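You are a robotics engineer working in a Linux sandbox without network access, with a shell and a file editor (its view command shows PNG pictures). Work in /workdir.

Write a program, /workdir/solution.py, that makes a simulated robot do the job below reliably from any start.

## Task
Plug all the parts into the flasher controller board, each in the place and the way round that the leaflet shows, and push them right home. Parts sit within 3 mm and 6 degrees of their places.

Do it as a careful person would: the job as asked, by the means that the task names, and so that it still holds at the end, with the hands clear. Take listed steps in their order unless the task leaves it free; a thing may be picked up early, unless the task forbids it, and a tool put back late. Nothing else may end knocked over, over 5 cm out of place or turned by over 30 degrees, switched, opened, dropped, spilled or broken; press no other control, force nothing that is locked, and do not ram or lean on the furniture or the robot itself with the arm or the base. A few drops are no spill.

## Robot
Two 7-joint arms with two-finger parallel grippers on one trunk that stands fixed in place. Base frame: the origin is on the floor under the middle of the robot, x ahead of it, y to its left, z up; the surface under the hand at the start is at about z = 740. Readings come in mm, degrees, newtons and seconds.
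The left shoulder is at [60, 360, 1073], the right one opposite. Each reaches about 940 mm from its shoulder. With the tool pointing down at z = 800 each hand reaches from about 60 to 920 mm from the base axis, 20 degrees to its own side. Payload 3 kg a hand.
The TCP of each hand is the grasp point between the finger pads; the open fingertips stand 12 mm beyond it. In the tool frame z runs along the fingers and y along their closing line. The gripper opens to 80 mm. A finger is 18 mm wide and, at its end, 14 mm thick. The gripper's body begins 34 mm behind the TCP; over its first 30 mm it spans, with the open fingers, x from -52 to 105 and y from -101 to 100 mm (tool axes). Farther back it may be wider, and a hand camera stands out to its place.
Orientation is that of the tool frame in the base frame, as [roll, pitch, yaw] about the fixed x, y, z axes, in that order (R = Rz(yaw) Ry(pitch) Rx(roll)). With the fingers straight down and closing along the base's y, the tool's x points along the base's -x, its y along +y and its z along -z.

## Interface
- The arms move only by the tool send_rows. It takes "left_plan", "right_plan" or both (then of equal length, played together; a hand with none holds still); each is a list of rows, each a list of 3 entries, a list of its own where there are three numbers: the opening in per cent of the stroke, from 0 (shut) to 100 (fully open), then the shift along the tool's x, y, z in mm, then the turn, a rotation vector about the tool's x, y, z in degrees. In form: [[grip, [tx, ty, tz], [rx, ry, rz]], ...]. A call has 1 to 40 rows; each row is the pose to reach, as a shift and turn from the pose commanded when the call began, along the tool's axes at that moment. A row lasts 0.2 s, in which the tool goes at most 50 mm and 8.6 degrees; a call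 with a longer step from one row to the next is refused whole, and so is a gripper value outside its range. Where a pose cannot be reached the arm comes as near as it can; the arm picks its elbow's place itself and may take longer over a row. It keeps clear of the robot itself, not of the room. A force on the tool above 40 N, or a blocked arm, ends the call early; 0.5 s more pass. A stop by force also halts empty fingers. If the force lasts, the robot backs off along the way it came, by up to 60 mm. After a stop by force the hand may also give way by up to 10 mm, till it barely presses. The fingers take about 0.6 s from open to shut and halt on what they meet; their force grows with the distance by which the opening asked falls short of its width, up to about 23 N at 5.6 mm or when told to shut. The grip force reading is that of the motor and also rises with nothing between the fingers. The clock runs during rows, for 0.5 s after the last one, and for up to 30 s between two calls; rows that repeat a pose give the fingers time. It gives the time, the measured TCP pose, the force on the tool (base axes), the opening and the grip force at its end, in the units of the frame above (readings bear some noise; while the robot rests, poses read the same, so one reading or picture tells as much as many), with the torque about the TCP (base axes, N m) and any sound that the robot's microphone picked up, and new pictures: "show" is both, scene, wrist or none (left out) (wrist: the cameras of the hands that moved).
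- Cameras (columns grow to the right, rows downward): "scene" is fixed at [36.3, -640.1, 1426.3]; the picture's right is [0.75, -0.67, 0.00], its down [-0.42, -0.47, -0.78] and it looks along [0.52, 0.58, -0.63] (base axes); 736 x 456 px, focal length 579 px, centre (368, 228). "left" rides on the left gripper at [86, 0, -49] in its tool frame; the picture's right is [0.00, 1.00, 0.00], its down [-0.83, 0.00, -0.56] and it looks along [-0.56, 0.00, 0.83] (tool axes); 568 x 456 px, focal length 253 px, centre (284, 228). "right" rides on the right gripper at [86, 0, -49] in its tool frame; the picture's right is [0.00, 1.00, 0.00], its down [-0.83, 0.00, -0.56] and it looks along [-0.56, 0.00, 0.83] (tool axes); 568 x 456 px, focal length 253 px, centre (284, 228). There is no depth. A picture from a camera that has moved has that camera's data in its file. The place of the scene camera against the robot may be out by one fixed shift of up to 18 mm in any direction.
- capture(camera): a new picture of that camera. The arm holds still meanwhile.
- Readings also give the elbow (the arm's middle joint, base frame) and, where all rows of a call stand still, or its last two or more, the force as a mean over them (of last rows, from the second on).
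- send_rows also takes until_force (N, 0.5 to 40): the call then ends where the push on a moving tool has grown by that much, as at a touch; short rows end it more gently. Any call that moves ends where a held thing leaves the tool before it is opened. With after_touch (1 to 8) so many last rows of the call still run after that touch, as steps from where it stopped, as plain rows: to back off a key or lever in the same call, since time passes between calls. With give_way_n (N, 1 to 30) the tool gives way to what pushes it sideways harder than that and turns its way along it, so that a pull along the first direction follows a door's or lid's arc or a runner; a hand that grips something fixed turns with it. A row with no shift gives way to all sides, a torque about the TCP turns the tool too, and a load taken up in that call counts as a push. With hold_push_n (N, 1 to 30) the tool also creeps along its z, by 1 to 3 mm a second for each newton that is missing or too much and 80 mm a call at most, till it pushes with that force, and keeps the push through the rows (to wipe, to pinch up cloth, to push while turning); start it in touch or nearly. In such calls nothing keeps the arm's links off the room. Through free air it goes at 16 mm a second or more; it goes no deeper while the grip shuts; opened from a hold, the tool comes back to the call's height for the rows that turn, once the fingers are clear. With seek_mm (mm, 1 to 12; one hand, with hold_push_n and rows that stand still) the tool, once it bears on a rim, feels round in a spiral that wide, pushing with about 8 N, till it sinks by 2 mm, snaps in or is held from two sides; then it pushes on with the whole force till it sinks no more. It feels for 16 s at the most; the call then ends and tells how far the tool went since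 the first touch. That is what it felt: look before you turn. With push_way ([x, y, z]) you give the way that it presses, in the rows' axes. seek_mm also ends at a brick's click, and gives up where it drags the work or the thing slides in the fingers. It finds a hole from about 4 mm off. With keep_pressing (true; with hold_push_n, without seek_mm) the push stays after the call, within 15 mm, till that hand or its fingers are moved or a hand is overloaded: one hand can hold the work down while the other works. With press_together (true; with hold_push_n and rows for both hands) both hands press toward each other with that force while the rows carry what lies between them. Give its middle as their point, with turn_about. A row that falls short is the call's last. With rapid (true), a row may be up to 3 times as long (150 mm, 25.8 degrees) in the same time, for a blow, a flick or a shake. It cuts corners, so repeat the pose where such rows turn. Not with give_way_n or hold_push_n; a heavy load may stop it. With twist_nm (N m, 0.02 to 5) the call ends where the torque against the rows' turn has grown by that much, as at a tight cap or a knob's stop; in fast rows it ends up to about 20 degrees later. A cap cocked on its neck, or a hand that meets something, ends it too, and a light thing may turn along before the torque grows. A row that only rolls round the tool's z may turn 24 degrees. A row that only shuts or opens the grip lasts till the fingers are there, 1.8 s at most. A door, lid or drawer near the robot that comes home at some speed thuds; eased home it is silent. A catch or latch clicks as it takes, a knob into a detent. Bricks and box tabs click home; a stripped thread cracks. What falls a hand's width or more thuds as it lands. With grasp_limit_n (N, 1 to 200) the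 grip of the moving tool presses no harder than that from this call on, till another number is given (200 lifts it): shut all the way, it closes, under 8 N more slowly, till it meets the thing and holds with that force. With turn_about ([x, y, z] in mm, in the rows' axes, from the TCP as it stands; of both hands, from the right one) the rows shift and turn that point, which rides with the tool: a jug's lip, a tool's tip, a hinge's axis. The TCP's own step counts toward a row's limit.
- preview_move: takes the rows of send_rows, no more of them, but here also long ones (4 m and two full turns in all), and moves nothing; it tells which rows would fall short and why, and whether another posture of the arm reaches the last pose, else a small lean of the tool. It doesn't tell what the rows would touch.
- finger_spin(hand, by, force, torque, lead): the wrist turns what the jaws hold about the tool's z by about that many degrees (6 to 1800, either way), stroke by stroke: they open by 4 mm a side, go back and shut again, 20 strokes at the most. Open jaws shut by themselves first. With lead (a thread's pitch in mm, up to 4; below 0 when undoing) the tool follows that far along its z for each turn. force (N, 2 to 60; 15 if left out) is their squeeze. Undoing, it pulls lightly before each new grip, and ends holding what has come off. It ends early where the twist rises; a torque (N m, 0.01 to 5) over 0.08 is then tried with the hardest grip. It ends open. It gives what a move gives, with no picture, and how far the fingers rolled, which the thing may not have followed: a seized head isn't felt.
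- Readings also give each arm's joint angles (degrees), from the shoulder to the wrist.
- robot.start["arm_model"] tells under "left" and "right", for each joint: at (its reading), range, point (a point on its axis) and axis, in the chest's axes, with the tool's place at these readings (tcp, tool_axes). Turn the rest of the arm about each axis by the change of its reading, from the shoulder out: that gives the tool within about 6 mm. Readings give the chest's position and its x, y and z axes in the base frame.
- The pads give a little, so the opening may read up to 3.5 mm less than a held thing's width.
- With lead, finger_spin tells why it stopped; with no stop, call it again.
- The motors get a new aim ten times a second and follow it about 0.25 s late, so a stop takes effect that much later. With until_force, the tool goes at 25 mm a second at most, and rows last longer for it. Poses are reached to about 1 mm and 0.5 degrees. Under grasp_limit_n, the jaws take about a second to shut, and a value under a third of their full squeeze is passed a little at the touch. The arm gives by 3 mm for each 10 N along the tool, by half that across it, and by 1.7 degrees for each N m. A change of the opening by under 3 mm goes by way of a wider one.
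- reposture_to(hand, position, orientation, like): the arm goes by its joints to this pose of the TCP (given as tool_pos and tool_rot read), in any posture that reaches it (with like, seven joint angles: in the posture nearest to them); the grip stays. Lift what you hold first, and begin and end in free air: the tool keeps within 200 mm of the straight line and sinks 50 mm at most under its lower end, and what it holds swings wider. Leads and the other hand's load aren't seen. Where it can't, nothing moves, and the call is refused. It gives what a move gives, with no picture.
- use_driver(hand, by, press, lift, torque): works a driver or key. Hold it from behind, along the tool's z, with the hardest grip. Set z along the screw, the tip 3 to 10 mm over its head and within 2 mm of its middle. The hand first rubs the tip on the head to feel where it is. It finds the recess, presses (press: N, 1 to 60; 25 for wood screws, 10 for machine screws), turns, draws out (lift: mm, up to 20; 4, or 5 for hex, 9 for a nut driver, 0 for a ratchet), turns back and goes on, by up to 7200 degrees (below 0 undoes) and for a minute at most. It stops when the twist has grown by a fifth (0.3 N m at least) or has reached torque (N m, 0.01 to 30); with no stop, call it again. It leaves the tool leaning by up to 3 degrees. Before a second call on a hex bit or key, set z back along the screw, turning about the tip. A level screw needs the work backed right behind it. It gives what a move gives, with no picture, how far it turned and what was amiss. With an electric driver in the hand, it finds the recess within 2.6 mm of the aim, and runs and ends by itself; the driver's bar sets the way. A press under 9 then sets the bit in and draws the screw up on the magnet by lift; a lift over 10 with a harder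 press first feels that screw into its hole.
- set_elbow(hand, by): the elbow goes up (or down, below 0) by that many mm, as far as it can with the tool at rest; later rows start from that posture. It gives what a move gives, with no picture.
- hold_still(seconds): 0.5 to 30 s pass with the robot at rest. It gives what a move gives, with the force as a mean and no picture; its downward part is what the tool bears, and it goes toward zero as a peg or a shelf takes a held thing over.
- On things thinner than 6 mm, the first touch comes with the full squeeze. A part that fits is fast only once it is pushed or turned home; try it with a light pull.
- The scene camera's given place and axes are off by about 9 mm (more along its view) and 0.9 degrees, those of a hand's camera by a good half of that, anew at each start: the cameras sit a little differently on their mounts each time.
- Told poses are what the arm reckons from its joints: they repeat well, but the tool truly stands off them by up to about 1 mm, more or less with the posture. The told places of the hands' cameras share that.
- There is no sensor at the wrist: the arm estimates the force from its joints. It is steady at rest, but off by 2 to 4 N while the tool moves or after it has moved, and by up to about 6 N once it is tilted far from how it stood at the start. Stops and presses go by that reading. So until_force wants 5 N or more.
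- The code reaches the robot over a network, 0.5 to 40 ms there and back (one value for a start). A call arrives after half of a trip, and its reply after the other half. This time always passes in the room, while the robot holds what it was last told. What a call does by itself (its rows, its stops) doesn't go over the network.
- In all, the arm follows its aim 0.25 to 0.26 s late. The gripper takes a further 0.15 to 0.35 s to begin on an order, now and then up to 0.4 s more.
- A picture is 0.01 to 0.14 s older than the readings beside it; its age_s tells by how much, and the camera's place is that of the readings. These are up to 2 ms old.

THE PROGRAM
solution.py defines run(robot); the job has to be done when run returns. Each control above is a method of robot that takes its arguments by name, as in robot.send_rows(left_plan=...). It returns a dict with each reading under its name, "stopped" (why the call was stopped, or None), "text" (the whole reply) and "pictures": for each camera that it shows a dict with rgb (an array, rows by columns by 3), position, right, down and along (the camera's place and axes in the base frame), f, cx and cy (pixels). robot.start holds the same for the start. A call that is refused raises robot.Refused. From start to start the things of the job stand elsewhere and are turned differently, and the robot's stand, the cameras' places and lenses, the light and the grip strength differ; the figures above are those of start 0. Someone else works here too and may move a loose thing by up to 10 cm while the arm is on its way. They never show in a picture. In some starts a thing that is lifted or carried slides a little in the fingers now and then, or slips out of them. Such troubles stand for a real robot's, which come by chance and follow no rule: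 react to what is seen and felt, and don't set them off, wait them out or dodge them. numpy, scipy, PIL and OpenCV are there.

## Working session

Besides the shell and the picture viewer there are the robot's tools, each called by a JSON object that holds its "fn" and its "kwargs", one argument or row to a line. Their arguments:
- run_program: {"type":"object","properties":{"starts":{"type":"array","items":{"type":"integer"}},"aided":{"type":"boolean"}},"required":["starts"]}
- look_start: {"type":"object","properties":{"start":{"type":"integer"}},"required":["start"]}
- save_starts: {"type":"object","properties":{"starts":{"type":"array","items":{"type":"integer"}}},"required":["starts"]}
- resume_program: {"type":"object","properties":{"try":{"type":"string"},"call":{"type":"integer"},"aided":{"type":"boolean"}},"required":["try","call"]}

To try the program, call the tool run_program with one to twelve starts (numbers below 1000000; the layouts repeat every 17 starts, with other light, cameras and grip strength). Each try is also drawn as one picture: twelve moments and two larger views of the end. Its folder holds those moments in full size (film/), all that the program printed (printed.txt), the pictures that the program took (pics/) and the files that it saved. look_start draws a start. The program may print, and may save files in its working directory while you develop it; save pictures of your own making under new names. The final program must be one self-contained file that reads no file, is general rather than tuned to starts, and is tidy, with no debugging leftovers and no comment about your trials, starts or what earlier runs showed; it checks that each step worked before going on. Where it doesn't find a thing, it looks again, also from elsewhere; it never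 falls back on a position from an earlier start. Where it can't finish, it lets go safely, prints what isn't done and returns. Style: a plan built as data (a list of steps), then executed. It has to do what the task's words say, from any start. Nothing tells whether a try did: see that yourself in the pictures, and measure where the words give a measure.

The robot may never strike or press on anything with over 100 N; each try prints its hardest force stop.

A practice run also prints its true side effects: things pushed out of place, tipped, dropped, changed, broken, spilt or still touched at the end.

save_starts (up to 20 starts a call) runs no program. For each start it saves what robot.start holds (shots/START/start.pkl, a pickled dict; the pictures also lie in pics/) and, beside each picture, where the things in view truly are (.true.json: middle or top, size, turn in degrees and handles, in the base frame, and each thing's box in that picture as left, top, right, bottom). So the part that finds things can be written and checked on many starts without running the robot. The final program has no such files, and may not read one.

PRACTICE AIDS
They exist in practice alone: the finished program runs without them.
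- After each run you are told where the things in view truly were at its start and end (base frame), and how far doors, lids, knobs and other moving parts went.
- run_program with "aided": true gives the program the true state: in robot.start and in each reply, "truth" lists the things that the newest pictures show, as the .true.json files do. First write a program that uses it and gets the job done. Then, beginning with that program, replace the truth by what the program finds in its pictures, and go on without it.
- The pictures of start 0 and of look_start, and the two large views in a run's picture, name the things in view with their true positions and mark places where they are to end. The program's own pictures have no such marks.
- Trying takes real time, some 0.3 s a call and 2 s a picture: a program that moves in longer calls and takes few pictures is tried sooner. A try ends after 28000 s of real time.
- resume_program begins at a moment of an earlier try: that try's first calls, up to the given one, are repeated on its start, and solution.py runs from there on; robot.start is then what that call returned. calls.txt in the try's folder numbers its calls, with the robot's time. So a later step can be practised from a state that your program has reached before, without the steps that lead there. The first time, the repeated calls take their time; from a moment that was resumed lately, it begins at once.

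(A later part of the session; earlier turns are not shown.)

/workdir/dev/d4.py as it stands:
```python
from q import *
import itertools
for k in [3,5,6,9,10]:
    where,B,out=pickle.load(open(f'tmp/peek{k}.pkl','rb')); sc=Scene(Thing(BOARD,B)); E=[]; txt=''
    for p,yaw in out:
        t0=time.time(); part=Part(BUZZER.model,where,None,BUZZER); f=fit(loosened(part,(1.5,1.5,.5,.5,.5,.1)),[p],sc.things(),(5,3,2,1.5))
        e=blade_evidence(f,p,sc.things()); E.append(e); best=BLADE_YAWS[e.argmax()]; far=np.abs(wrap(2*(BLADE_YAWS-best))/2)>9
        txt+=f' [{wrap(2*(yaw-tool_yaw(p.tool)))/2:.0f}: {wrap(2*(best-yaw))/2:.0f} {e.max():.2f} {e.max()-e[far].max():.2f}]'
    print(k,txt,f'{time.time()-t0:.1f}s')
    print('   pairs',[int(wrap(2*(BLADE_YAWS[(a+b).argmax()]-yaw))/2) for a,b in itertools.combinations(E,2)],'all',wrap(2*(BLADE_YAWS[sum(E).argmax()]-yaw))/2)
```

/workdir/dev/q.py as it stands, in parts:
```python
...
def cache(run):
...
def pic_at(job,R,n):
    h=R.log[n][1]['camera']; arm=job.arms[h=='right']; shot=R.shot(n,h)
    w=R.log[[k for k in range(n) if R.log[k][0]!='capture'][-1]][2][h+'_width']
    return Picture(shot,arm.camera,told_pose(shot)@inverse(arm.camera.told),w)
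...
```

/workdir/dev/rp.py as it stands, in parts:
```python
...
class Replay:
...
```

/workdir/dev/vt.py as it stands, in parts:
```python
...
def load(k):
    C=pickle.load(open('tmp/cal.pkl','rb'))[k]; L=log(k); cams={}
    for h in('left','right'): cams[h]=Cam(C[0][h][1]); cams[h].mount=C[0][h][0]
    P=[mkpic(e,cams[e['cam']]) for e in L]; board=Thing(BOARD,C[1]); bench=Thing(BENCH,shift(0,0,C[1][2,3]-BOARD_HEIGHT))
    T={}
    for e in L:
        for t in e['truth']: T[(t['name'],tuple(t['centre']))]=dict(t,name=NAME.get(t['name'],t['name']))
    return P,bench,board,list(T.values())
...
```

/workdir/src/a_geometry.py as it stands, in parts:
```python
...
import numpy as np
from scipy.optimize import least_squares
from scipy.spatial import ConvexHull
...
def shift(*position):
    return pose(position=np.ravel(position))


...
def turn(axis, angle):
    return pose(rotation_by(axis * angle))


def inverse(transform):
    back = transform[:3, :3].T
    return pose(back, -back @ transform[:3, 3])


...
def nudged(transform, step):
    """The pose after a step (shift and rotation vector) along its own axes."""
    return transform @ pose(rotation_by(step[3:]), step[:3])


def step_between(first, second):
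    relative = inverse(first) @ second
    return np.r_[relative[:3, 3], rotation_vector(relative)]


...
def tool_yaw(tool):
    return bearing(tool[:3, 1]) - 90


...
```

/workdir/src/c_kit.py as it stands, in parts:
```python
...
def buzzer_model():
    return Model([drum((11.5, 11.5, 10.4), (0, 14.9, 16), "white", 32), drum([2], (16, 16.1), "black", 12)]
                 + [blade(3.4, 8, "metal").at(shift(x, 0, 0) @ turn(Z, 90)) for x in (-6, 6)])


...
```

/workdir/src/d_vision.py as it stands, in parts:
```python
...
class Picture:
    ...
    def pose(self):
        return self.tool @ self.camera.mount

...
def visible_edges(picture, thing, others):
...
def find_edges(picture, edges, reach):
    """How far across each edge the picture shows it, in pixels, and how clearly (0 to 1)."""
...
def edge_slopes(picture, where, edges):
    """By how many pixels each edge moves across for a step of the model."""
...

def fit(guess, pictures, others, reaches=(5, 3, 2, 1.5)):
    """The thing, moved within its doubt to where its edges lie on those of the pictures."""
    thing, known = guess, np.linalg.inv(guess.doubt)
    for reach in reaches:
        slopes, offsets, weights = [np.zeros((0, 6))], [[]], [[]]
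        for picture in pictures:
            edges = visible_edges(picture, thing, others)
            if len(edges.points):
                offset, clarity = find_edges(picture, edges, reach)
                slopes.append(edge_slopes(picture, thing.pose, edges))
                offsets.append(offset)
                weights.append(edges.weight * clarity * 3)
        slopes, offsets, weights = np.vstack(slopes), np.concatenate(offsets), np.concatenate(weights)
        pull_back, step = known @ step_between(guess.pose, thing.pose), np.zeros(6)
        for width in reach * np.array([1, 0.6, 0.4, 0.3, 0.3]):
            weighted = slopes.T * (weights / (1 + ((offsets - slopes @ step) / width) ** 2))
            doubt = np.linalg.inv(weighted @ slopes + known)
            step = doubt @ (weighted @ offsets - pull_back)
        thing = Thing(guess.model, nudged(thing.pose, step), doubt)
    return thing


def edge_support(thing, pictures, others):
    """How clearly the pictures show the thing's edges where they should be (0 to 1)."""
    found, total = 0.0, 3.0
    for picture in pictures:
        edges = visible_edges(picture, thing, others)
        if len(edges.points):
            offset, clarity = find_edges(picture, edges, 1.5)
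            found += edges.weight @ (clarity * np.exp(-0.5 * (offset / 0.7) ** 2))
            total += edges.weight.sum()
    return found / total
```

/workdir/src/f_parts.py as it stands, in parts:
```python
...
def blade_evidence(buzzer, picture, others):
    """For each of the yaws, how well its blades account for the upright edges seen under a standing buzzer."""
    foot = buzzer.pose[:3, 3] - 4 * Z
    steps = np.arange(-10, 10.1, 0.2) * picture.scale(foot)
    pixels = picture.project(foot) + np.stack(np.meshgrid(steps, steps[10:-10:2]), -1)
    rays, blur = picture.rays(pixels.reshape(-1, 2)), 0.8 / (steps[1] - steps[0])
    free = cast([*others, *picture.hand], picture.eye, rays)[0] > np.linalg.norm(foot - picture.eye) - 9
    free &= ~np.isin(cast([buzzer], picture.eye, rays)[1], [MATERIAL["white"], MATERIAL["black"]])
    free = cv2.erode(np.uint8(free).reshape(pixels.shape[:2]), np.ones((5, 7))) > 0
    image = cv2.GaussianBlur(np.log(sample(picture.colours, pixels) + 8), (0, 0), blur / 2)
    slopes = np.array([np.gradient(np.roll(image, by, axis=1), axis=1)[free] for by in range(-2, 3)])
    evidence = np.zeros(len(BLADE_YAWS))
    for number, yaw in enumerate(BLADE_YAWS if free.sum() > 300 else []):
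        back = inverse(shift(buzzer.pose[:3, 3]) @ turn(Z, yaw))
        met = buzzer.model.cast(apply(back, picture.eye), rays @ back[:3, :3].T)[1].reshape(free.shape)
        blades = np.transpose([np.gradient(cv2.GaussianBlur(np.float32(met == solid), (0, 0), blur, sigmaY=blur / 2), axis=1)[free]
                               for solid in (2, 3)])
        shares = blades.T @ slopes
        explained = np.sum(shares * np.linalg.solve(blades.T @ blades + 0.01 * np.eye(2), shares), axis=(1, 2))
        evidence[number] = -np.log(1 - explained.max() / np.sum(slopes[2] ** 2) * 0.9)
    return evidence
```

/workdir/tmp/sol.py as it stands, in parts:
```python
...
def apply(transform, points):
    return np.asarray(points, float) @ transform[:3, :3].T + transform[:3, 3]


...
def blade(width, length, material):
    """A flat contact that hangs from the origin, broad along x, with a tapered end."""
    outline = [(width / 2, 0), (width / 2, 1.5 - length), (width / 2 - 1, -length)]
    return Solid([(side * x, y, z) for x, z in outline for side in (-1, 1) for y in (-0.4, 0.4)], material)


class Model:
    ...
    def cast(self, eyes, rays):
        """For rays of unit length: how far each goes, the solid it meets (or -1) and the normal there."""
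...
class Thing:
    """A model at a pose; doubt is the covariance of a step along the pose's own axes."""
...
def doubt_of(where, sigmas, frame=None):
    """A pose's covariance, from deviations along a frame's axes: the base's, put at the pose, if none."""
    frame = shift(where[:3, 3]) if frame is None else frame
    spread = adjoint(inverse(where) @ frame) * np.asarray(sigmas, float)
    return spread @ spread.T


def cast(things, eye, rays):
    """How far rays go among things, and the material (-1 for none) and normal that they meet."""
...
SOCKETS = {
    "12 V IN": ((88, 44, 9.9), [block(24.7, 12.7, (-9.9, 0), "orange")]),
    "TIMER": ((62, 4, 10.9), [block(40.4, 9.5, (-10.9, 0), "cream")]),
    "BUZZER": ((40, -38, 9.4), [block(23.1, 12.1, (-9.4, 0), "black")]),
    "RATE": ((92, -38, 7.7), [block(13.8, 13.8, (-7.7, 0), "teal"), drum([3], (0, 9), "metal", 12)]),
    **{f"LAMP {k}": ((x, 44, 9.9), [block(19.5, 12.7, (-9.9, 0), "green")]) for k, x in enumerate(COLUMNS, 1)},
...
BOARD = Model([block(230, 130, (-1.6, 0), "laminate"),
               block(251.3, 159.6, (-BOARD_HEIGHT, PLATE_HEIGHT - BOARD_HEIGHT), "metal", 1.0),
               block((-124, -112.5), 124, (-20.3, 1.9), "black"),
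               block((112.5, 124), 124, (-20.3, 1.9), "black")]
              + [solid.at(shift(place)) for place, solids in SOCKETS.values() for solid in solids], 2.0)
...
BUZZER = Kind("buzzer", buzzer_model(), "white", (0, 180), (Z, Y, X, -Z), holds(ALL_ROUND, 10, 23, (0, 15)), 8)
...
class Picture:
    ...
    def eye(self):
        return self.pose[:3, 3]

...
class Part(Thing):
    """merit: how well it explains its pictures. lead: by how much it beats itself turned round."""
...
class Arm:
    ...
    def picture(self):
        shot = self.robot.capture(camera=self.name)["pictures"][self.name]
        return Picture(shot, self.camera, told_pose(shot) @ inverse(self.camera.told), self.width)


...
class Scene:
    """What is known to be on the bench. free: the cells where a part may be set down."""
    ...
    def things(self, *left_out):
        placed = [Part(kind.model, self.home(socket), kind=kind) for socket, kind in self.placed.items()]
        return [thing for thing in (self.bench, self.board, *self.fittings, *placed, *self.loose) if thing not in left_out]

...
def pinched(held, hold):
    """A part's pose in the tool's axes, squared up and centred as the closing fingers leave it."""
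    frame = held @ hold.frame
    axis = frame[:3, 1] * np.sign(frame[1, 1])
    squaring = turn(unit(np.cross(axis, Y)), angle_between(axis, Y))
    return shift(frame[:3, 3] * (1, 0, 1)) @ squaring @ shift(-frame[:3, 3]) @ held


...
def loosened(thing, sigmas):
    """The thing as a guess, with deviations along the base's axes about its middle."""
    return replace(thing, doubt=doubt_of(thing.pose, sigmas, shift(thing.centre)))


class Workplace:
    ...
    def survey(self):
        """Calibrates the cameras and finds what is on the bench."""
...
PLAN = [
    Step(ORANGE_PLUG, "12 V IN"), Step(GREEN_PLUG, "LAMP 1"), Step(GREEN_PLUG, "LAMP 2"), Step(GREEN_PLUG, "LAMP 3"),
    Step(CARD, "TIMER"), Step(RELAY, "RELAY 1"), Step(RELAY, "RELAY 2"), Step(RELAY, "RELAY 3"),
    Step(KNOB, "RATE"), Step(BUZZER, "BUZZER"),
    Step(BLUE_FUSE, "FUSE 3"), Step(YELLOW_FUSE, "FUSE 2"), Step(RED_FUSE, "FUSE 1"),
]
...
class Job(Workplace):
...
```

View /workdir/tmp/a.png

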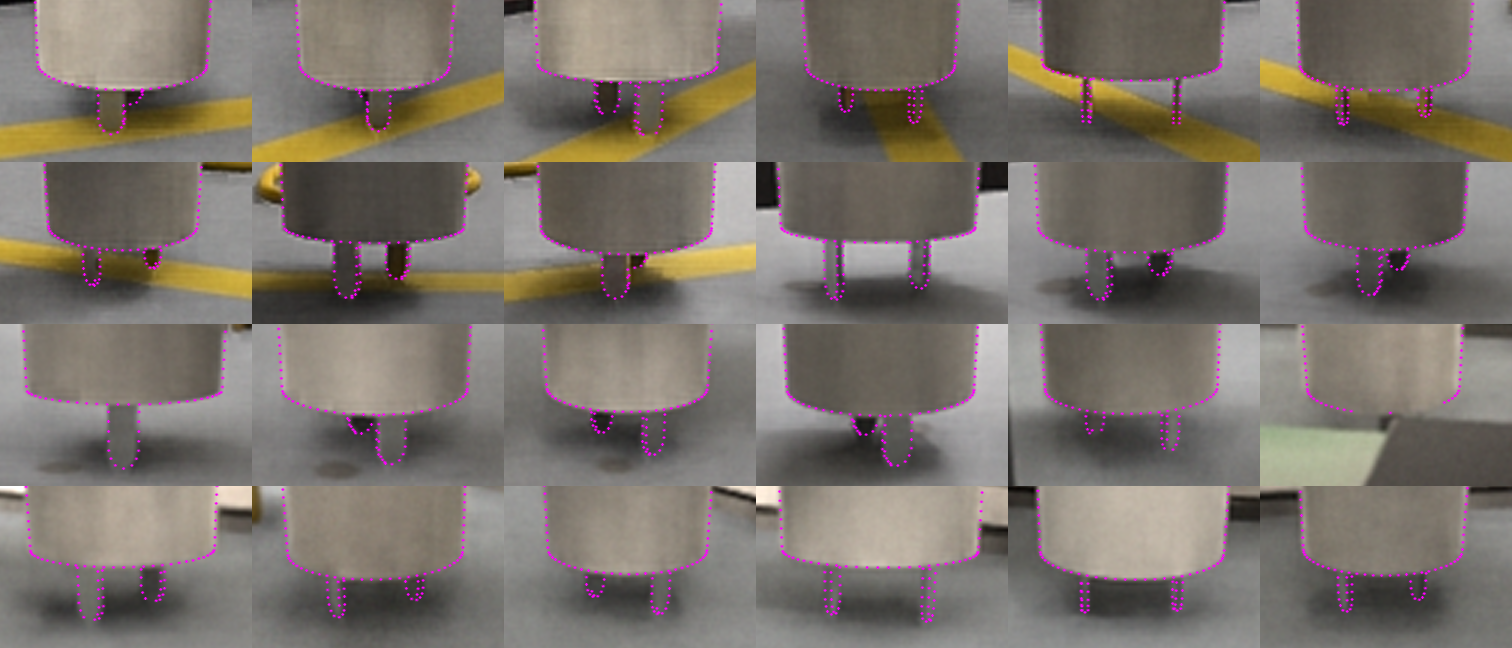

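```bash
cd /workdir; python3 - <<'E'
p='src/f_parts.py'; s=open(p).read()
s=s.replace('''        met = buzzer.model.cast(apply(back, picture.eye), rays @ back[:3, :3].T)[1].reshape(free.shape)
        blades = np.transpose([np.gradient(cv2.GaussianBlur(np.float32(met == solid), (0, 0), blur, sigmaY=blur / 2), axis=1)[free]
                               for solid in (2, 3)])
        shares = blades.T @ slopes
        explained = np.sum(shares * np.linalg.solve(blades.T @ blades + 0.01 * np.eye(2), shares), axis=(1, 2))
''','''        _, met, normal = buzzer.model.cast(apply(back, picture.eye), rays @ back[:3, :3].T)
        faces = [np.float32((met == solid) & (np.abs(normal[:, 0]) > least)).reshape(free.shape)
                 for solid in (2, 3) for least in (-1, 0.7)]
        faces = np.array([np.gradient(cv2.GaussianBlur(face, (0, 0), blur, sigmaY=blur / 2), axis=1)[free] for face in faces])
        shares = faces @ slopes
        explained = np.sum(shares * np.linalg.solve(faces @ faces.T + np.diag([0.01, 0.05] * 2), shares), axis=(1, 2))
''')
open(p,'w').write(s)
p='src/c_kit.py'; s=open(p).read()
s=s.replace('blade(3.4, 8, "metal")','blade(3.2, 8, "metal")')
open(p,'w').write(s)
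E
cd dev; python3 d4.py
```

```text
3  [-13: -1 0.59 0.15] [7: 3 0.35 0.06] [27: -1 0.63 0.35] [67: -1 0.41 0.06] [87: 9 0.92 0.12] [-73: -1 0.71 0.03] [-53: -1 0.88 0.16] [-33: -1 0.92 0.41] [-13: -1 0.53 0.29] 0.6s
   pairs [-1, -1, -1, -1, -1, -1, -1, -1, 1, 3, 3, -1, 1, 1, -1, -1, -1, -1, -1, -1, -1, 9, -1, -1, -1, -1, -1, -1, -1, -1, -1, -1, -1, -1, -1, -1] all -1.0
5  [-61: -1 0.74 0.00] [-41: -3 0.58 0.18] [-21: 5 0.72 0.06] [-1: 9 0.11 0.05] [19: -1 0.90 0.51] [39: -1 0.76 0.32] [19: -1 0.67 0.24] 0.3s
   pairs [-1, 1, -1, -1, -1, -1, 3, 3, -1, -1, -3, 5, -1, 1, 1, -1, -1, -1, -1, -1, -1] all -1.0
6  [60: 2 0.50 0.04] [-20: 10 0.00 0.00] [-40: 0 0.68 0.40] [-60: 4 0.78 0.02] 0.3s
   pairs [2, 0, 2, 0, 4, 2] all 2.0
9  [54: 0 0.51 0.10] [74: 32 0.32 0.01] [-86: 2 0.38 0.01] [-66: 2 0.85 0.02] 0.3s
   pairs [-2, 0, 2, 14, 2, 2] all 2.0
10  [52: 6 0.62 0.05] [72: -2 0.40 0.02] [-88: 6 0.40 0.01] [-68: 12 0.27 0.00] [-48: 0 0.19 0.00] [-68: 0 0.54 0.04] [-48: -4 0.52 0.13] 0.3s
   pairs [6, 6, 0, 6, 0, -4, -2, -2, -2, 2, -2, 12, 0, 0, -4, 0, 0, -4, 0, -4, 0] all 0.0
```

```bash
cd /workdir; python3 - <<'E'
p='src/d_vision.py'; s=open(p).read()
old=s[s.index('def fit(guess'):s.index('def edge_support')]
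new='''SWELL = 0.4


def fit(guess, pictures, others, reaches=(5, 3, 2, 1.5)):
    """The thing, moved within its doubt to where its edges lie on those of the pictures.

    A seventh unknown takes up by how many pixels blur makes its outline swell or shrink.
    """
    thing, known = guess, block_diag(np.linalg.inv(guess.doubt), SWELL ** -2)
    for reach in reaches:
        slopes, offsets, weights = [np.zeros((0, 7))], [[]], [[]]
        for picture in pictures:
            edges = visible_edges(picture, thing, others)
            if len(edges.points):
                offset, clarity = find_edges(picture, edges, reach)
                slopes.append(np.c_[edge_slopes(picture, thing.pose, edges), edges.inner != edges.outer])
                offsets.append(offset)
                weights.append(edges.weight * clarity * 3)
        slopes, offsets, weights = np.vstack(slopes), np.concatenate(offsets), np.concatenate(weights)
        pull_back, step = known[:, :6] @ step_between(guess.pose, thing.pose), np.zeros(7)
        for width in reach * np.array([1, 0.6, 0.4, 0.3, 0.3]):
            weighted = slopes.T * (weights / (1 + ((offsets - slopes @ step) / width) ** 2))
            doubt = np.linalg.inv(weighted @ slopes + known)
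            step = doubt @ (weighted @ offsets - pull_back)
        thing = Thing(guess.model, nudged(thing.pose, step[:6]), doubt[:6, :6])
    return thing


'''
s=s.replace(old,new); open(p,'w').write(s)
p='src/a_geometry.py'; s=open(p).read()
s=s.replace("from scipy.optimize","from scipy.linalg import block_diag\nfrom scipy.optimize"); open(p,'w').write(s)
E
cd dev; cat > d6.py <<'E'
# collect insertion samples from the 009 runs, for trying estimators offline
from q import *
def one(run):
    cache(run); S=[]; cur={}
    log,ev=pickle.load(open(f'runs/{run}/rec.pkl','rb'))
    sol.Job.take_stock=lambda *a:None
    R=Replay(run); job=sol.Job(R); job.survey(); placed={}
    tool=lambda n,h: pose(Rotation.from_euler('xyz',log[n][2][h+'_tool_rot'],degrees=True).as_matrix(),log[n][2][h+'_tool_pos'])
    for n,(nm,kw,r) in enumerate(log):
        if 'seek_mm' not in kw: continue
        h='left' if 'left_plan' in kw else 'right'; c,_,d=[e for e in ev if e[1]=='choose' and e[0]<=n][-1]
        kind=[s.kind for s in PLAN if s.socket==d['socket']][0]
        if kind is not BUZZER and r.get('heard'):
            caps=[k for k in R.files if c<k<n]; shut=[k for k in range(caps[0],n) if log[k][0]=='send_rows' and log[k][1][h+'_plan'][0][0]==0][0]
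            S.append(dict(run=run,n=n,kind=kind.name,socket=d['socket'],pose=d['pose'],goal=d['goal'],pre=pic_at(job,R,caps[0]),over=pic_at(job,R,caps[1]),grasp=tool(shut,h),seated=tool(n,h),touch=tool(n-1,h),board=job.scene.board.pose,placed=dict(placed)))
        placed[d['socket']]=kind.name
    pickle.dump(S,open(f'tmp/ins_{run}.pkl','wb'))
from multiprocessing import Pool
with Pool(2) as pool: pool.map(one,sys.argv[1:])
E
timeout 500 python3 d6.py 009_start0 009_start1 009_start2
cat > d7.py <<'E'
from q import *
S=[s for f in sorted(glob.glob('tmp/ins_*.pkl')) for s in pickle.load(open(f,'rb'))]
def est(s,swell,zs=.5):
    sol.SWELL=swell; kind=KIND[s['kind']]; sc=Scene(Thing(BOARD,s['board'])); sc.placed={k:KIND[v] for k,v in s['placed'].items()}
    part=Part(kind.model,s['pose'],None,kind); seen=fit(loosened(part,(2.5,2.5,zs,1,1,4)),[s['pre']],sc.things(),(5.7,3.4,2,1.5))
    held=inverse(s['grasp'])@seen.pose
    hold=max(kind.holds,key=lambda h:abs((held@h.frame)[1,1])); held=pinched(held,hold); p=s['over']; T=p.tool
    prior=Thing(kind.model,T@held,doubt_of(T@held,(.5,.3,.5,.7,1.5,.7),T)); firm=fit(prior,[p],sc.things(),(4,2,1.5))
    B=fit(loosened(sc.board,(2,2,2,.3,.3,.5)),[p],sc.things(sc.board)+[prior],(7,4,2,1.5)).pose
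    out=[]
    for part in(prior,firm):
        for b in (sc.board.pose,B):
            tip=np.array([0,0,-kind.depth/2]); got=apply(s['seated']@inverse(T)@part.pose,tip); want=apply(b@shift(SOCKETS[s['socket']][0]),tip)
            out.append((got-want)@turn(Z,tool_yaw(T))[:3,:3])
    return out
for swell,zs in((.001,.5),(.4,.5),(1,.5),(.4,.2)):
    E=np.array([est(s,swell,zs) for s in S]); print('swell',swell,zs)
    for i,nm in enumerate(['prior/global','prior/local','firm/global','firm/local']): print('  ',nm,'mean',E[:,i].mean(0),'rms',np.sqrt((E[:,i]**2).mean(0)),'max',abs(E[:,i]).max(0))
    if swell==.4 and zs==.5:
        for s,e in zip(S,E): print(s['run'][-1],s['socket'],e[:,0].round(1),e[:,2].round(1))
E
timeout 500 python3 d7.py
```

```text
swell 0.001 0.5
   prior/global mean [ 0.16  0.21 -0.48] rms [0.78 0.38 0.84] max [1.95 0.85 2.47]
   prior/local mean [ 0.22  0.2  -0.31] rms [0.84 0.38 0.85] max [1.75 1.13 2.  ]
   firm/global mean [ 0.19  0.08 -0.2 ] rms [0.7  0.27 0.61] max [1.38 0.59 2.13]
   firm/local mean [ 0.25  0.07 -0.03] rms [0.98 0.3  0.65] max [2.56 1.08 1.66]
swell 0.4 0.5
   prior/global mean [ 0.1   0.21 -0.43] rms [0.76 0.38 0.84] max [1.78 0.85 2.74]
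   prior/local mean [ 0.2   0.2  -0.32] rms [0.84 0.38 0.88] max [1.66 1.14 2.29]
   firm/global mean [ 0.17  0.09 -0.24] rms [0.74 0.25 0.67] max [1.49 0.57 2.51]
   firm/local mean [ 0.27  0.07 -0.13] rms [1.02 0.3  0.71] max [2.76 1.1  2.07]
0 12 V IN [-0.7 -1.4 -0.6 -1.3] [-0.3 -0.6  0.2 -0. ]
0 LAMP 1 [ 0.9  0.4  0.4 -0.1] [-0.4 -0.4 -0.6 -0.6]
0 LAMP 2 [0.7 0.7 0.7 0.7] [-0.7 -1.3 -0.6 -1.2]
0 LAMP 3 [-0.2 -0.  -0.6 -0.4] [-0.4 -0.2 -0.2 -0. ]
0 TIMER [0.9 0.3 0.6 0. ] [-0.4 -0.2 -0.4 -0.2]
0 RELAY 1 [0.4 0.2 0.2 0.1] [-0.5 -0.7 -0.5 -0.8]
0 RELAY 2 [0.6 1.1 0.4 1. ] [-0.7 -0.8 -0.4 -0.5]
0 RELAY 3 [0.2 1.  1.  1.8] [0.  0.  0.2 0.2]
0 FUSE 3 [ 0.1 -0.7 -0.1 -0.9] [0.  0.3 0.1 0.4]
0 FUSE 2 [-0.3 -1.  -0.8 -1.5] [-2.7 -2.3 -2.5 -2.1]
0 FUSE 1 [-1.2 -1.6 -0.5 -0.9] [-0.9 -0.7 -1.2 -1. ]
1 12 V IN [0.4 1.4 0.4 1.4] [ 0.1  0.3 -0.1  0.1]
1 LAMP 1 [ 0.7  0.2  0.4 -0.1] [-0.7 -0.9 -0.3 -0.6]
1 LAMP 2 [-1.8 -0.5 -0.9  0.4] [-0.4 -0.2 -0.3 -0.1]
1 LAMP 3 [0.8 0.7 0.8 0.8] [-0.2 -0.5 -0.1 -0.3]
1 TIMER [-1.4 -0.3 -1.1 -0. ] [0.5 0.7 0.9 1.1]
1 RELAY 1 [ 0.3 -0.3  0.1 -0.4] [-1.1 -1.4 -0.3 -0.6]
1 RELAY 2 [0.5 1.6 1.3 2.4] [-1.3 -0.8 -0.9 -0.4]
1 RELAY 3 [0.3 1.7 1.4 2.8] [-0.5 -0.3 -0.1  0.2]
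1 RATE [ 0.  -0.2 -0.4 -0.7] [0.2 0.8 0.8 1.4]
1 FUSE 3 [-1.1  0.3 -1.1  0.3] [ 0.4  1.3 -0.1  0.7]
1 FUSE 2 [0.3 0.5 0.5 0.7] [-1.9 -1.  -0.4  0.5]
1 FUSE 1 [ 0.1 -0.3  0.2 -0.2] [ 1.   1.6 -0.2  0.5]
2 12 V IN [-0.4 -0.4 -0.4 -0.4] [ 0.4 -0.4  0.6 -0.2]
2 LAMP 1 [1.1 1.  0.8 0.8] [-0.2 -0.  -0.4 -0.3]
2 LAMP 2 [-0.3 -0.1  0.1  0.3] [-0.7 -0.9 -0.1 -0.4]
2 LAMP 3 [0.6 0.8 0.5 0.7] [-0.7 -0.8 -0.1 -0.2]
2 TIMER [1.4 0.4 1.5 0.6] [-0.1  0.6 -0.1  0.6]
swell 1 0.5
   prior/global mean [ 0.1   0.21 -0.43] rms [0.76 0.38 0.85] max [1.76 0.85 2.79]
   prior/local mean [ 0.19  0.2  -0.32] rms [0.84 0.38 0.88] max [1.66 1.14 2.34]
   firm/global mean [ 0.2   0.09 -0.26] rms [0.74 0.25 0.7 ] max [1.52 0.57 2.74]
   firm/local mean [ 0.3   0.08 -0.14] rms [1.   0.3  0.73] max [2.77 1.12 2.29]
swell 0.4 0.2
   prior/global mean [ 0.05  0.21 -0.37] rms [0.79 0.38 0.81] max [2.   0.85 2.82]
   prior/local mean [ 0.15  0.2  -0.26] rms [0.79 0.38 0.86] max [1.6  1.14 2.38]
   firm/global mean [ 0.13  0.08 -0.19] rms [0.72 0.25 0.67] max [1.49 0.57 2.61]
   firm/local mean [ 0.23  0.07 -0.08] rms [0.97 0.3  0.72] max [2.72 1.1  2.16]
```

```bash
cd /workdir && ls && wc -l src/* && cat dev/build.sh && cat src/a_geometry.py src/b_shapes.py src/c_kit.py
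```

```text
dev
pics
runs
shots
solution.py
src
start0
tmp
  166 src/a_geometry.py
  145 src/b_shapes.py
  125 src/c_kit.py
  257 src/d_vision.py
  169 src/e_scene.py
  245 src/f_parts.py
  174 src/g_arm.py
  282 src/h_plan.py
  144 src/i_look.py
  174 src/j_job.py
 1881 total
#!/bin/bash
cd /workdir && cat src/*.py > tmp/sol.py && if [ "$1" = install ]; then cat tmp/sol.py $2 > solution.py; fi
"""Plugs the thirteen parts into the flasher controller board, in the leaflet's order.

Lengths are in mm and angles in degrees; a pose is a 4 x 4 matrix.
"""
import copy
import functools
import itertools
import math
from dataclasses import dataclass, field, replace

import cv2
import numpy as np
from scipy.linalg import block_diag
from scipy.optimize import least_squares
from scipy.spatial import ConvexHull
from scipy.spatial.transform import Rotation

# ----------------------------------------------------------------------------------------------
# Geometry
# ----------------------------------------------------------------------------------------------

X, Y, Z = np.eye(3)


def pose(rotation=None, position=(0, 0, 0)):
    result = np.eye(4)
    if rotation is not None:
        result[:3, :3] = rotation
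    result[:3, 3] = position
    return result


def shift(*position):
    return pose(position=np.ravel(position))


def rotation_by(vector):
    """The rotation matrix of a rotation vector."""
    return cv2.Rodrigues(np.radians(np.asarray(vector, float)))[0]


def rotation_vector(rotation):
    return Rotation.from_matrix(rotation[:3, :3]).as_rotvec(degrees=True)


def turn(axis, angle):
    return pose(rotation_by(axis * angle))


def inverse(transform):
    back = transform[:3, :3].T
    return pose(back, -back @ transform[:3, 3])


def apply(transform, points):
    return np.asarray(points, float) @ transform[:3, :3].T + transform[:3, 3]


def nudged(transform, step):
    """The pose after a step (shift and rotation vector) along its own axes."""
    return transform @ pose(rotation_by(step[3:]), step[:3])


def step_between(first, second):
    relative = inverse(first) @ second
    return np.r_[relative[:3, 3], rotation_vector(relative)]


def adjoint(transform):
    """Takes a small step along a frame's own axes to the frame in which its pose is given."""
    rotation = transform[:3, :3]
    lever = np.radians(np.cross(transform[:3, 3], rotation.T).T)
    return np.block([[rotation, lever], [np.zeros((3, 3)), rotation]])


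def unit(vectors):
    return vectors / (np.linalg.norm(vectors, axis=-1, keepdims=True) + 1e-12)


def dot(first, second):
    return np.sum(first * second, axis=-1)


def distance(first, second):
    return float(np.linalg.norm(first[:3, 3] - second[:3, 3]))


def wrap(angle):
    return (angle + 180) % 360 - 180


def bearing(vector):
    return math.degrees(math.atan2(vector[1], vector[0]))


def angle_between(first, second):
    return math.degrees(math.acos(np.clip(first @ second, -1, 1)))


def tool_pose(position, yaw=0, tilt=0):
    """Fingers down; at yaw 0 the camera is on the robot's side, and a tilt above 0 raises it."""
    return shift(position) @ turn(Z, yaw) @ turn(Y, 180 + tilt)


def tool_yaw(tool):
    return bearing(tool[:3, 1]) - 90


def tool_tilt(tool):
    return math.degrees(math.atan2(tool[2, 0], -tool[2, 2]))


class Boxes:
    """A set of oriented boxes, for collision tests."""

    def __init__(self, centres=(), axes=(), halves=()):
        self.centres = np.reshape(centres, (-1, 3))
        self.axes = np.reshape(axes, (-1, 3, 3))
        self.halves = np.reshape(halves, (-1, 3))

    @classmethod
    def spanning(cls, *spans):
        """Boxes along the axes, each given as (x0, x1, y0, y1, z0, z1)."""
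        spans = np.reshape(spans, (-1, 3, 2)).astype(float)
        return cls(spans.mean(2), np.tile(np.eye(3), (len(spans), 1, 1)), np.ptp(spans, axis=2) / 2)

    def at(self, transform):
        return Boxes(apply(transform, self.centres), transform[:3, :3] @ self.axes, self.halves)

    def __add__(self, other):
        return Boxes(np.vstack([self.centres, other.centres]), np.vstack([self.axes, other.axes]),
                     np.vstack([self.halves, other.halves]))

    @property
    def lowest(self):
        return np.min(self.centres[:, 2] - dot(np.abs(self.axes[:, 2]), self.halves))

    def only(self, chosen):
        return Boxes(self.centres[chosen], self.axes[chosen], self.halves[chosen])

    def within(self, point, radius):
        return self.only(self.distances(point)[0] < radius)

    def distances(self, points):
        """How far each point is from each box."""
        local = (np.reshape(points, (-1, 3)) - self.centres[:, None]) @ self.axes
        beyond = np.maximum(np.abs(local) - self.halves[:, None], 0)
        return np.sqrt(np.einsum("bpi,bpi->pb", beyond, beyond))

    def gap(self, other, enough=30.0):
        """The least gap to another set, by separating axes; below 0 where they overlap."""
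        reach = np.linalg.norm(self.halves, axis=1)[:, None] + enough
        mine, theirs = np.nonzero(other.distances(self.centres) < reach)
        if not len(mine):
            return enough
        a, b = self.axes[mine].transpose(0, 2, 1), other.axes[theirs].transpose(0, 2, 1)
        crossed = np.cross(a[:, :, None], b[:, None]).reshape(-1, 9, 3)
        length = np.linalg.norm(crossed, axis=2, keepdims=True)
        crossed = np.where(length > 1e-3, crossed / (length + 1e-9), a[:, :1])
        ways = np.concatenate([a, b, crossed], axis=1)
        apart = np.abs(ways @ (other.centres[theirs] - self.centres[mine])[:, :, None])
        apart -= np.abs(ways @ self.axes[mine]) @ self.halves[mine][:, :, None]
        apart -= np.abs(ways @ other.axes[theirs]) @ other.halves[theirs][:, :, None]
        return min(enough, float(apart.max(axis=1).min()))




# ----------------------------------------------------------------------------------------------
# Shapes
# ----------------------------------------------------------------------------------------------

# Each material's colour where the bench looks (140, 140, 140), and how widely its shade varies.
PALETTE = {
    "bench": (140, 140, 140, 0.12), "black": (44, 42, 41, 0.35), "white": (205, 195, 182, 0.25),
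    "metal": (150, 144, 138, 0.45), "grey": (93, 91, 90, 0.3), "pink": (204, 147, 149, 0.3),
    "laminate": (40, 84, 48, 0.3), "green": (62, 112, 56, 0.35), "orange": (170, 85, 36, 0.35),
    "red": (172, 50, 44, 0.3), "yellow": (207, 165, 42, 0.3), "blue": (52, 82, 156, 0.3),
    "navy": (45, 56, 100, 0.3), "teal": (47, 81, 112, 0.3), "brass": (100, 84, 44, 0.5),
    "cream": (175, 160, 130, 0.3), "tape": (195, 168, 65, 0.2), "shadow": (100, 100, 100, 0.2),
    "unknown": (90, 90, 90, 1.0),
}
MATERIAL = {name: number for number, name in enumerate(PALETTE)}


class Solid:
    """A convex body of one material, its edges rounded by a radius."""

    def __init__(self, corners, material, rounding=0.0):
        self.corners, self.material, self.rounding = np.array(corners, float), material, rounding
        hull = ConvexHull(self.corners)
        planes, face = np.unique(hull.equations.round(5) + 0.0, axis=0, return_inverse=True)
        self.normals, self.offsets = planes[:, :3], -planes[:, 3]
        self.edges = [(*np.intersect1d(hull.simplices[a], hull.simplices[b]), face[a], face[b])
                      for a, others in enumerate(hull.neighbors) for b in others if face[a] < face[b]]
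        self.low, self.high = self.corners.min(0), self.corners.max(0)
        self.centre, self.radius = (self.low + self.high) / 2, np.linalg.norm(self.high - self.low) / 2

    def at(self, transform):
        return Solid(apply(transform, self.corners), self.material, self.rounding)


def block(x, y, z, material, rounding=0.0):
    """A box; each extent is a pair of bounds, or a width about 0."""
    spans = [span if np.ndim(span) else (-span / 2, span / 2) for span in (x, y, z)]
    return Solid(list(itertools.product(*spans)), material, rounding)


def about(middle, width):
    return middle - width / 2, middle + width / 2


def drum(radii, heights, material, sides=24):
    """A round body about z, with a radius for each height."""
    angles = np.linspace(0, 2 * np.pi, sides, endpoint=False)
    return Solid([(radius * math.cos(a), radius * math.sin(a), z)
                  for radius, z in zip(itertools.cycle(radii), heights) for a in angles], material)


def mark(x, y, z, material):
    """A patch of colour, or the mouth of a hole, on a face that looks up."""
    return block(x, y, (z - 0.05, z + 0.05), material)


def blade(width, length, material):
    """A flat contact that hangs from the origin, broad along x, with a tapered end."""
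    outline = [(width / 2, 0), (width / 2, 1.5 - length), (width / 2 - 1, -length)]
    return Solid([(side * x, y, z) for x, z in outline for side in (-1, 1) for y in (-0.4, 0.4)], material)


class Model:
    """Solids that belong together, with points spread along their edges."""

    def __init__(self, solids, spacing=1.0):
        self.solids = solids
        self.corners = np.vstack([solid.corners for solid in solids])
        self.centre = (self.corners.min(0) + self.corners.max(0)) / 2
        self.radius = np.linalg.norm(self.corners - self.centre, axis=1).max()
        self.materials = np.array([MATERIAL[solid.material] for solid in solids] + [-1])
        bulky = [solid for solid in solids if min(solid.high - solid.low) > 0.5]
        self.boxes = Boxes.spanning(*(np.c_[solid.low, solid.high] for solid in bulky))
        rows = []
        for number, solid in enumerate(solids):
            for first, second, face, other in solid.edges:
                start, way = solid.corners[first], solid.corners[second] - solid.corners[first]
                length = np.linalg.norm(way)
                count = min(max(round(length / spacing), 1), 40)
                rows += [(*(start + way * (k + 0.5) / count), *(way / length), *solid.normals[face],
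                          *solid.normals[other], min(length / count, spacing), solid.rounding, number)
                         for k in range(count if length > 0.5 else 0)]
        self.edge_points = np.array(rows)

    def cast(self, eyes, rays):
        """For rays of unit length: how far each goes, the solid it meets (or -1) and the normal there."""
        eyes = np.broadcast_to(eyes, rays.shape)
        depth, met, normal = np.full(len(rays), np.inf), np.full(len(rays), -1), np.zeros(rays.shape)
        ahead = dot(self.centre - eyes, rays)
        close = np.flatnonzero(dot(self.centre - eyes, self.centre - eyes) - ahead ** 2 < self.radius ** 2)
        if not len(close):
            return depth, met, normal
        eyes, rays = eyes[close], rays[close]
        eye_along, eye_square = dot(eyes, rays), dot(eyes, eyes)
        for number, solid in enumerate(self.solids):
            centre = solid.centre
            miss = centre @ centre - 2 * eyes @ centre + eye_square - (rays @ centre - eye_along) ** 2
            some = np.flatnonzero(miss < solid.radius ** 2)
            if not len(some):
                continue
            slope = solid.normals @ rays[some].T + 1e-12
            cut = (solid.offsets[:, None] - solid.normals @ eyes[some].T) / slope
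            enter, leave = np.where(slope < 0, cut, -np.inf), np.where(slope > 0, cut, np.inf).min(0)
            near = enter.max(0)
            hit = (near > 0) & (near < leave) & (near < depth[close[some]])
            index = close[some[hit]]
            depth[index], met[index], normal[index] = near[hit], number, solid.normals[enter[:, hit].argmax(0)]
        return depth, met, normal


@dataclass(eq=False)
class Thing:
    """A model at a pose; doubt is the covariance of a step along the pose's own axes."""
    model: Model
    pose: np.ndarray
    doubt: np.ndarray = None

    @property
    def centre(self):
        return apply(self.pose, self.model.centre)

    @property
    def boxes(self):
        return self.model.boxes.at(self.pose)


def doubt_of(where, sigmas, frame=None):
    """A pose's covariance, from deviations along a frame's axes: the base's, put at the pose, if none."""
    frame = shift(where[:3, 3]) if frame is None else frame
    spread = adjoint(inverse(where) @ frame) * np.asarray(sigmas, float)
    return spread @ spread.T


def cast(things, eye, rays):
    """How far rays go among things, and the material (-1 for none) and normal that they meet."""
    depth, material, normal = np.full(len(rays), np.inf), np.full(len(rays), -1), np.zeros(rays.shape)
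    for thing in things:
        rotation = thing.pose[:3, :3]
        reached, met, facing = thing.model.cast((eye - thing.pose[:3, 3]) @ rotation, rays @ rotation)
        nearer = reached < depth
        depth[nearer], material[nearer] = reached[nearer], thing.model.materials[met[nearer]]
        normal[nearer] = facing[nearer] @ rotation.T
    return depth, material, normal


# ----------------------------------------------------------------------------------------------
# The kit. A part's origin is where it bears on its socket; at home its axes are the board's:
# x to the right, y to the back, z up.
# ----------------------------------------------------------------------------------------------

def plug_model(poles, material):
    width, places = 5.08 * poles + 1.2, 5.08 * (np.arange(poles) - (poles - 1) / 2)
    half = width / 2 - 1.35
    stub = [(side * (x - cut), y - math.copysign(cut, y), z) for side in (-1, 1)
            for x, y in ((half, 3.3), (half, -1.1), (half - 2.2, -3.3)) for z, cut in ((0, 0), (-7.3, 0), (-8, 0.5))]
    screw = drum([1.8], (0, 0.3), "metal", 10).at(turn(X, 90))
    return Model([block(width, 14, (0, 15), material, 0.4), Solid(stub, material)]
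                 + [screw.at(shift(x, -7, 9.2)) for x in places]
                 + [mark(about(x, 3.3), (0, 4.4), 15.1, "black") for x in places])


def relay_model():
    return Model([block(23, 15.5, (0, 26), "black", 0.6), mark(about(-8.25, 4), 13.2, 26.1, "white")]
                 + [blade(6.4, 11, "brass").at(shift(x, 0, 0) @ turn(Z, 90)) for x in (-7.5, -1.4)]
                 + [blade(4.8, 11, "brass").at(shift(6.5, y, 0)) for y in (-4.2, 4.2)])


def card_model():
    return Model([block(40, 1.6, (0, 31.3), "navy"), block(27.6, 1.6, (-8.5, 0), "brass"),
                  block((-12, 8), (-3.9, -0.8), (15.5, 23.5), "black"),
                  block((12, 16.2), (-4, -0.8), (7, 20.5), "metal", 1.0)])


def fuse_model(material):
    return Model([block(18.4, 3.8, (0, 10.5), material, 0.2), block(19, 4.8, (10.5, 12.4), material, 0.3)]
                 + [blade(5.3, 6.9, "metal").at(shift(x, 0, 0)) for x in (-4.6, 4.6)])


def buzzer_model():
    return Model([drum((11.5, 11.5, 10.4), (0, 14.9, 16), "white", 32), drum([2], (16, 16.1), "black", 12)]
                 + [blade(3.2, 8, "metal").at(shift(x, 0, 0) @ turn(Z, 90)) for x in (-6, 6)])


def knob_model():
    return Model([drum([10.9], (0, 2.3), "black"), drum((9.3, 8.3, 7.5), (2.3, 17.2, 18), "black"),
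                  drum([6.75], (18, 18.1), "white")])


RELAY_SOCKET = [block(26.3, 19.3, (-12.5, 0), "grey"), mark(about(-16.1, 2.9), 16.4, -12.5, "white")]
COLUMNS = (-90, -48, -6)

# Each socket: where its part's origin belongs on the board, and its solids about that point.
SOCKETS = {
    "12 V IN": ((88, 44, 9.9), [block(24.7, 12.7, (-9.9, 0), "orange")]),
    "TIMER": ((62, 4, 10.9), [block(40.4, 9.5, (-10.9, 0), "cream")]),
    "BUZZER": ((40, -38, 9.4), [block(23.1, 12.1, (-9.4, 0), "black")]),
    "RATE": ((92, -38, 7.7), [block(13.8, 13.8, (-7.7, 0), "teal"), drum([3], (0, 9), "metal", 12)]),
    **{f"LAMP {k}": ((x, 44, 9.9), [block(19.5, 12.7, (-9.9, 0), "green")]) for k, x in enumerate(COLUMNS, 1)},
    **{f"RELAY {k}": ((x, 2, 12.5), RELAY_SOCKET) for k, x in enumerate(COLUMNS, 1)},
    **{f"FUSE {k}": ((x, -40, 9.9), [block(23.1, 9.1, (-9.9, 0), "black")]) for k, x in enumerate(COLUMNS, 1)},
}

BOARD_HEIGHT, PLATE_HEIGHT, HOLDER_HEIGHT = 26.6, 6.3, 17.0
BOARD = Model([block(230, 130, (-1.6, 0), "laminate"),
               block(251.3, 159.6, (-BOARD_HEIGHT, PLATE_HEIGHT - BOARD_HEIGHT), "metal", 1.0),
               block((-124, -112.5), 124, (-20.3, 1.9), "black"),
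               block((112.5, 124), 124, (-20.3, 1.9), "black")]
              + [solid.at(shift(place)) for place, solids in SOCKETS.values() for solid in solids], 2.0)
LEAFLET = Model([Solid([(x, y, z) for x in (-210, 210) for y, z in ((0, 0), (193, 0), (145, 265))], "white")], 10.0)
LEAFLET.boxes = Boxes.spanning((-212, 212, 0, 120, 0, 305)).at(turn(X, -28.7))
TAPE = Model([mark(13, 1600, 0.05, "tape")], 20.0)
HOLDER = Model([block(96, 136, (3, HOLDER_HEIGHT), "pink"), block(100, 140, (0, 3), "black")], 3.0)
BENCH = Model([block(4000, 4000, (-30, 0), "bench")], 500.0)


@dataclass(eq=False)
class Hold:
    """A box on a part that the fingers can pinch along the y of its frame."""
    frame: np.ndarray
    size: np.ndarray


def holds(yaws, x, y, z):
    """The holds that close across a box at these yaws; a quarter turn swaps its sides."""
    box = block(x, y, z, "unknown")
    size = box.high - box.low
    return [Hold(shift(box.centre) @ turn(Z, yaw), size[[1, 0, 2]] if yaw == 90 and len(yaws) < 3 else size) for yaw in yaws]


@dataclass(eq=False)
class Kind:
    """A kind of part.

    turns: the yaws that leave it the same. ups: its axes that may point up at rest.
    depth: how far it goes into its socket. stands: whether it can be stood on the bench.
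    """
    name: str
    model: Model
    colour: str
    turns: tuple
    ups: tuple
    holds: list
    depth: float
    stands: bool = True

    def __post_init__(self):
        self.rests = []
        for up in map(unit, np.array(self.ups, float)):
            axis = unit(np.cross(up, Z)) if abs(up[2]) < 0.999 else X
            tipped = turn(axis, angle_between(up, Z))
            foot = [*apply(tipped, self.model.centre)[:2], apply(tipped, self.model.corners)[:, 2].min()]
            self.rests.append(shift(-np.array(foot)) @ tipped)


ROUND, ALL_ROUND = tuple(range(0, 360, 30)), range(0, 180, 15)
ANY_FACE = (Z, -Y, Y, X, -X, -Z)
ORANGE_PLUG, GREEN_PLUG = (
    Kind(f"{colour} plug", plug_model(poles, colour), colour, (0,), ANY_FACE,
         holds((0, 90), 5.08 * poles + 1.2, 14, (0, 15)), 8) for colour, poles in (("orange", 4), ("green", 3)))
RELAY = Kind("relay", relay_model(), "black", (0,), ANY_FACE, holds((0, 90), 23, 15.5, (0, 26)), 11)
CARD = Kind("timer card", card_model(), "navy", (0,), (Z, -Y, (0, 1, 0.12)),
            holds([0], (-12, 8), (-3.9, 0.8), (15.5, 23.5)) + holds([90], 40, 1.6, (0, 31.3)), 8.5, stands=False)
KNOB = Kind("knob", knob_model(), "black", ROUND, (Z, (0, 1, -0.15), -Z), holds(ALL_ROUND, 10, 18, (3, 17)), 9)
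BUZZER = Kind("buzzer", buzzer_model(), "white", (0, 180), (Z, Y, X, -Z), holds(ALL_ROUND, 10, 23, (0, 15)), 8)
RED_FUSE, YELLOW_FUSE, BLUE_FUSE = (
    Kind(f"{colour} fuse", fuse_model(colour), colour, (0, 180), ((0, 1, 0.035), X, -Z),
         holds((0, 90), 18.8, 4.2, (0, 12.4)), 6.9, stands=False) for colour in ("red", "yellow", "blue"))
KINDS = (ORANGE_PLUG, GREEN_PLUG, RELAY, CARD, KNOB, BUZZER, RED_FUSE, YELLOW_FUSE, BLUE_FUSE)
```

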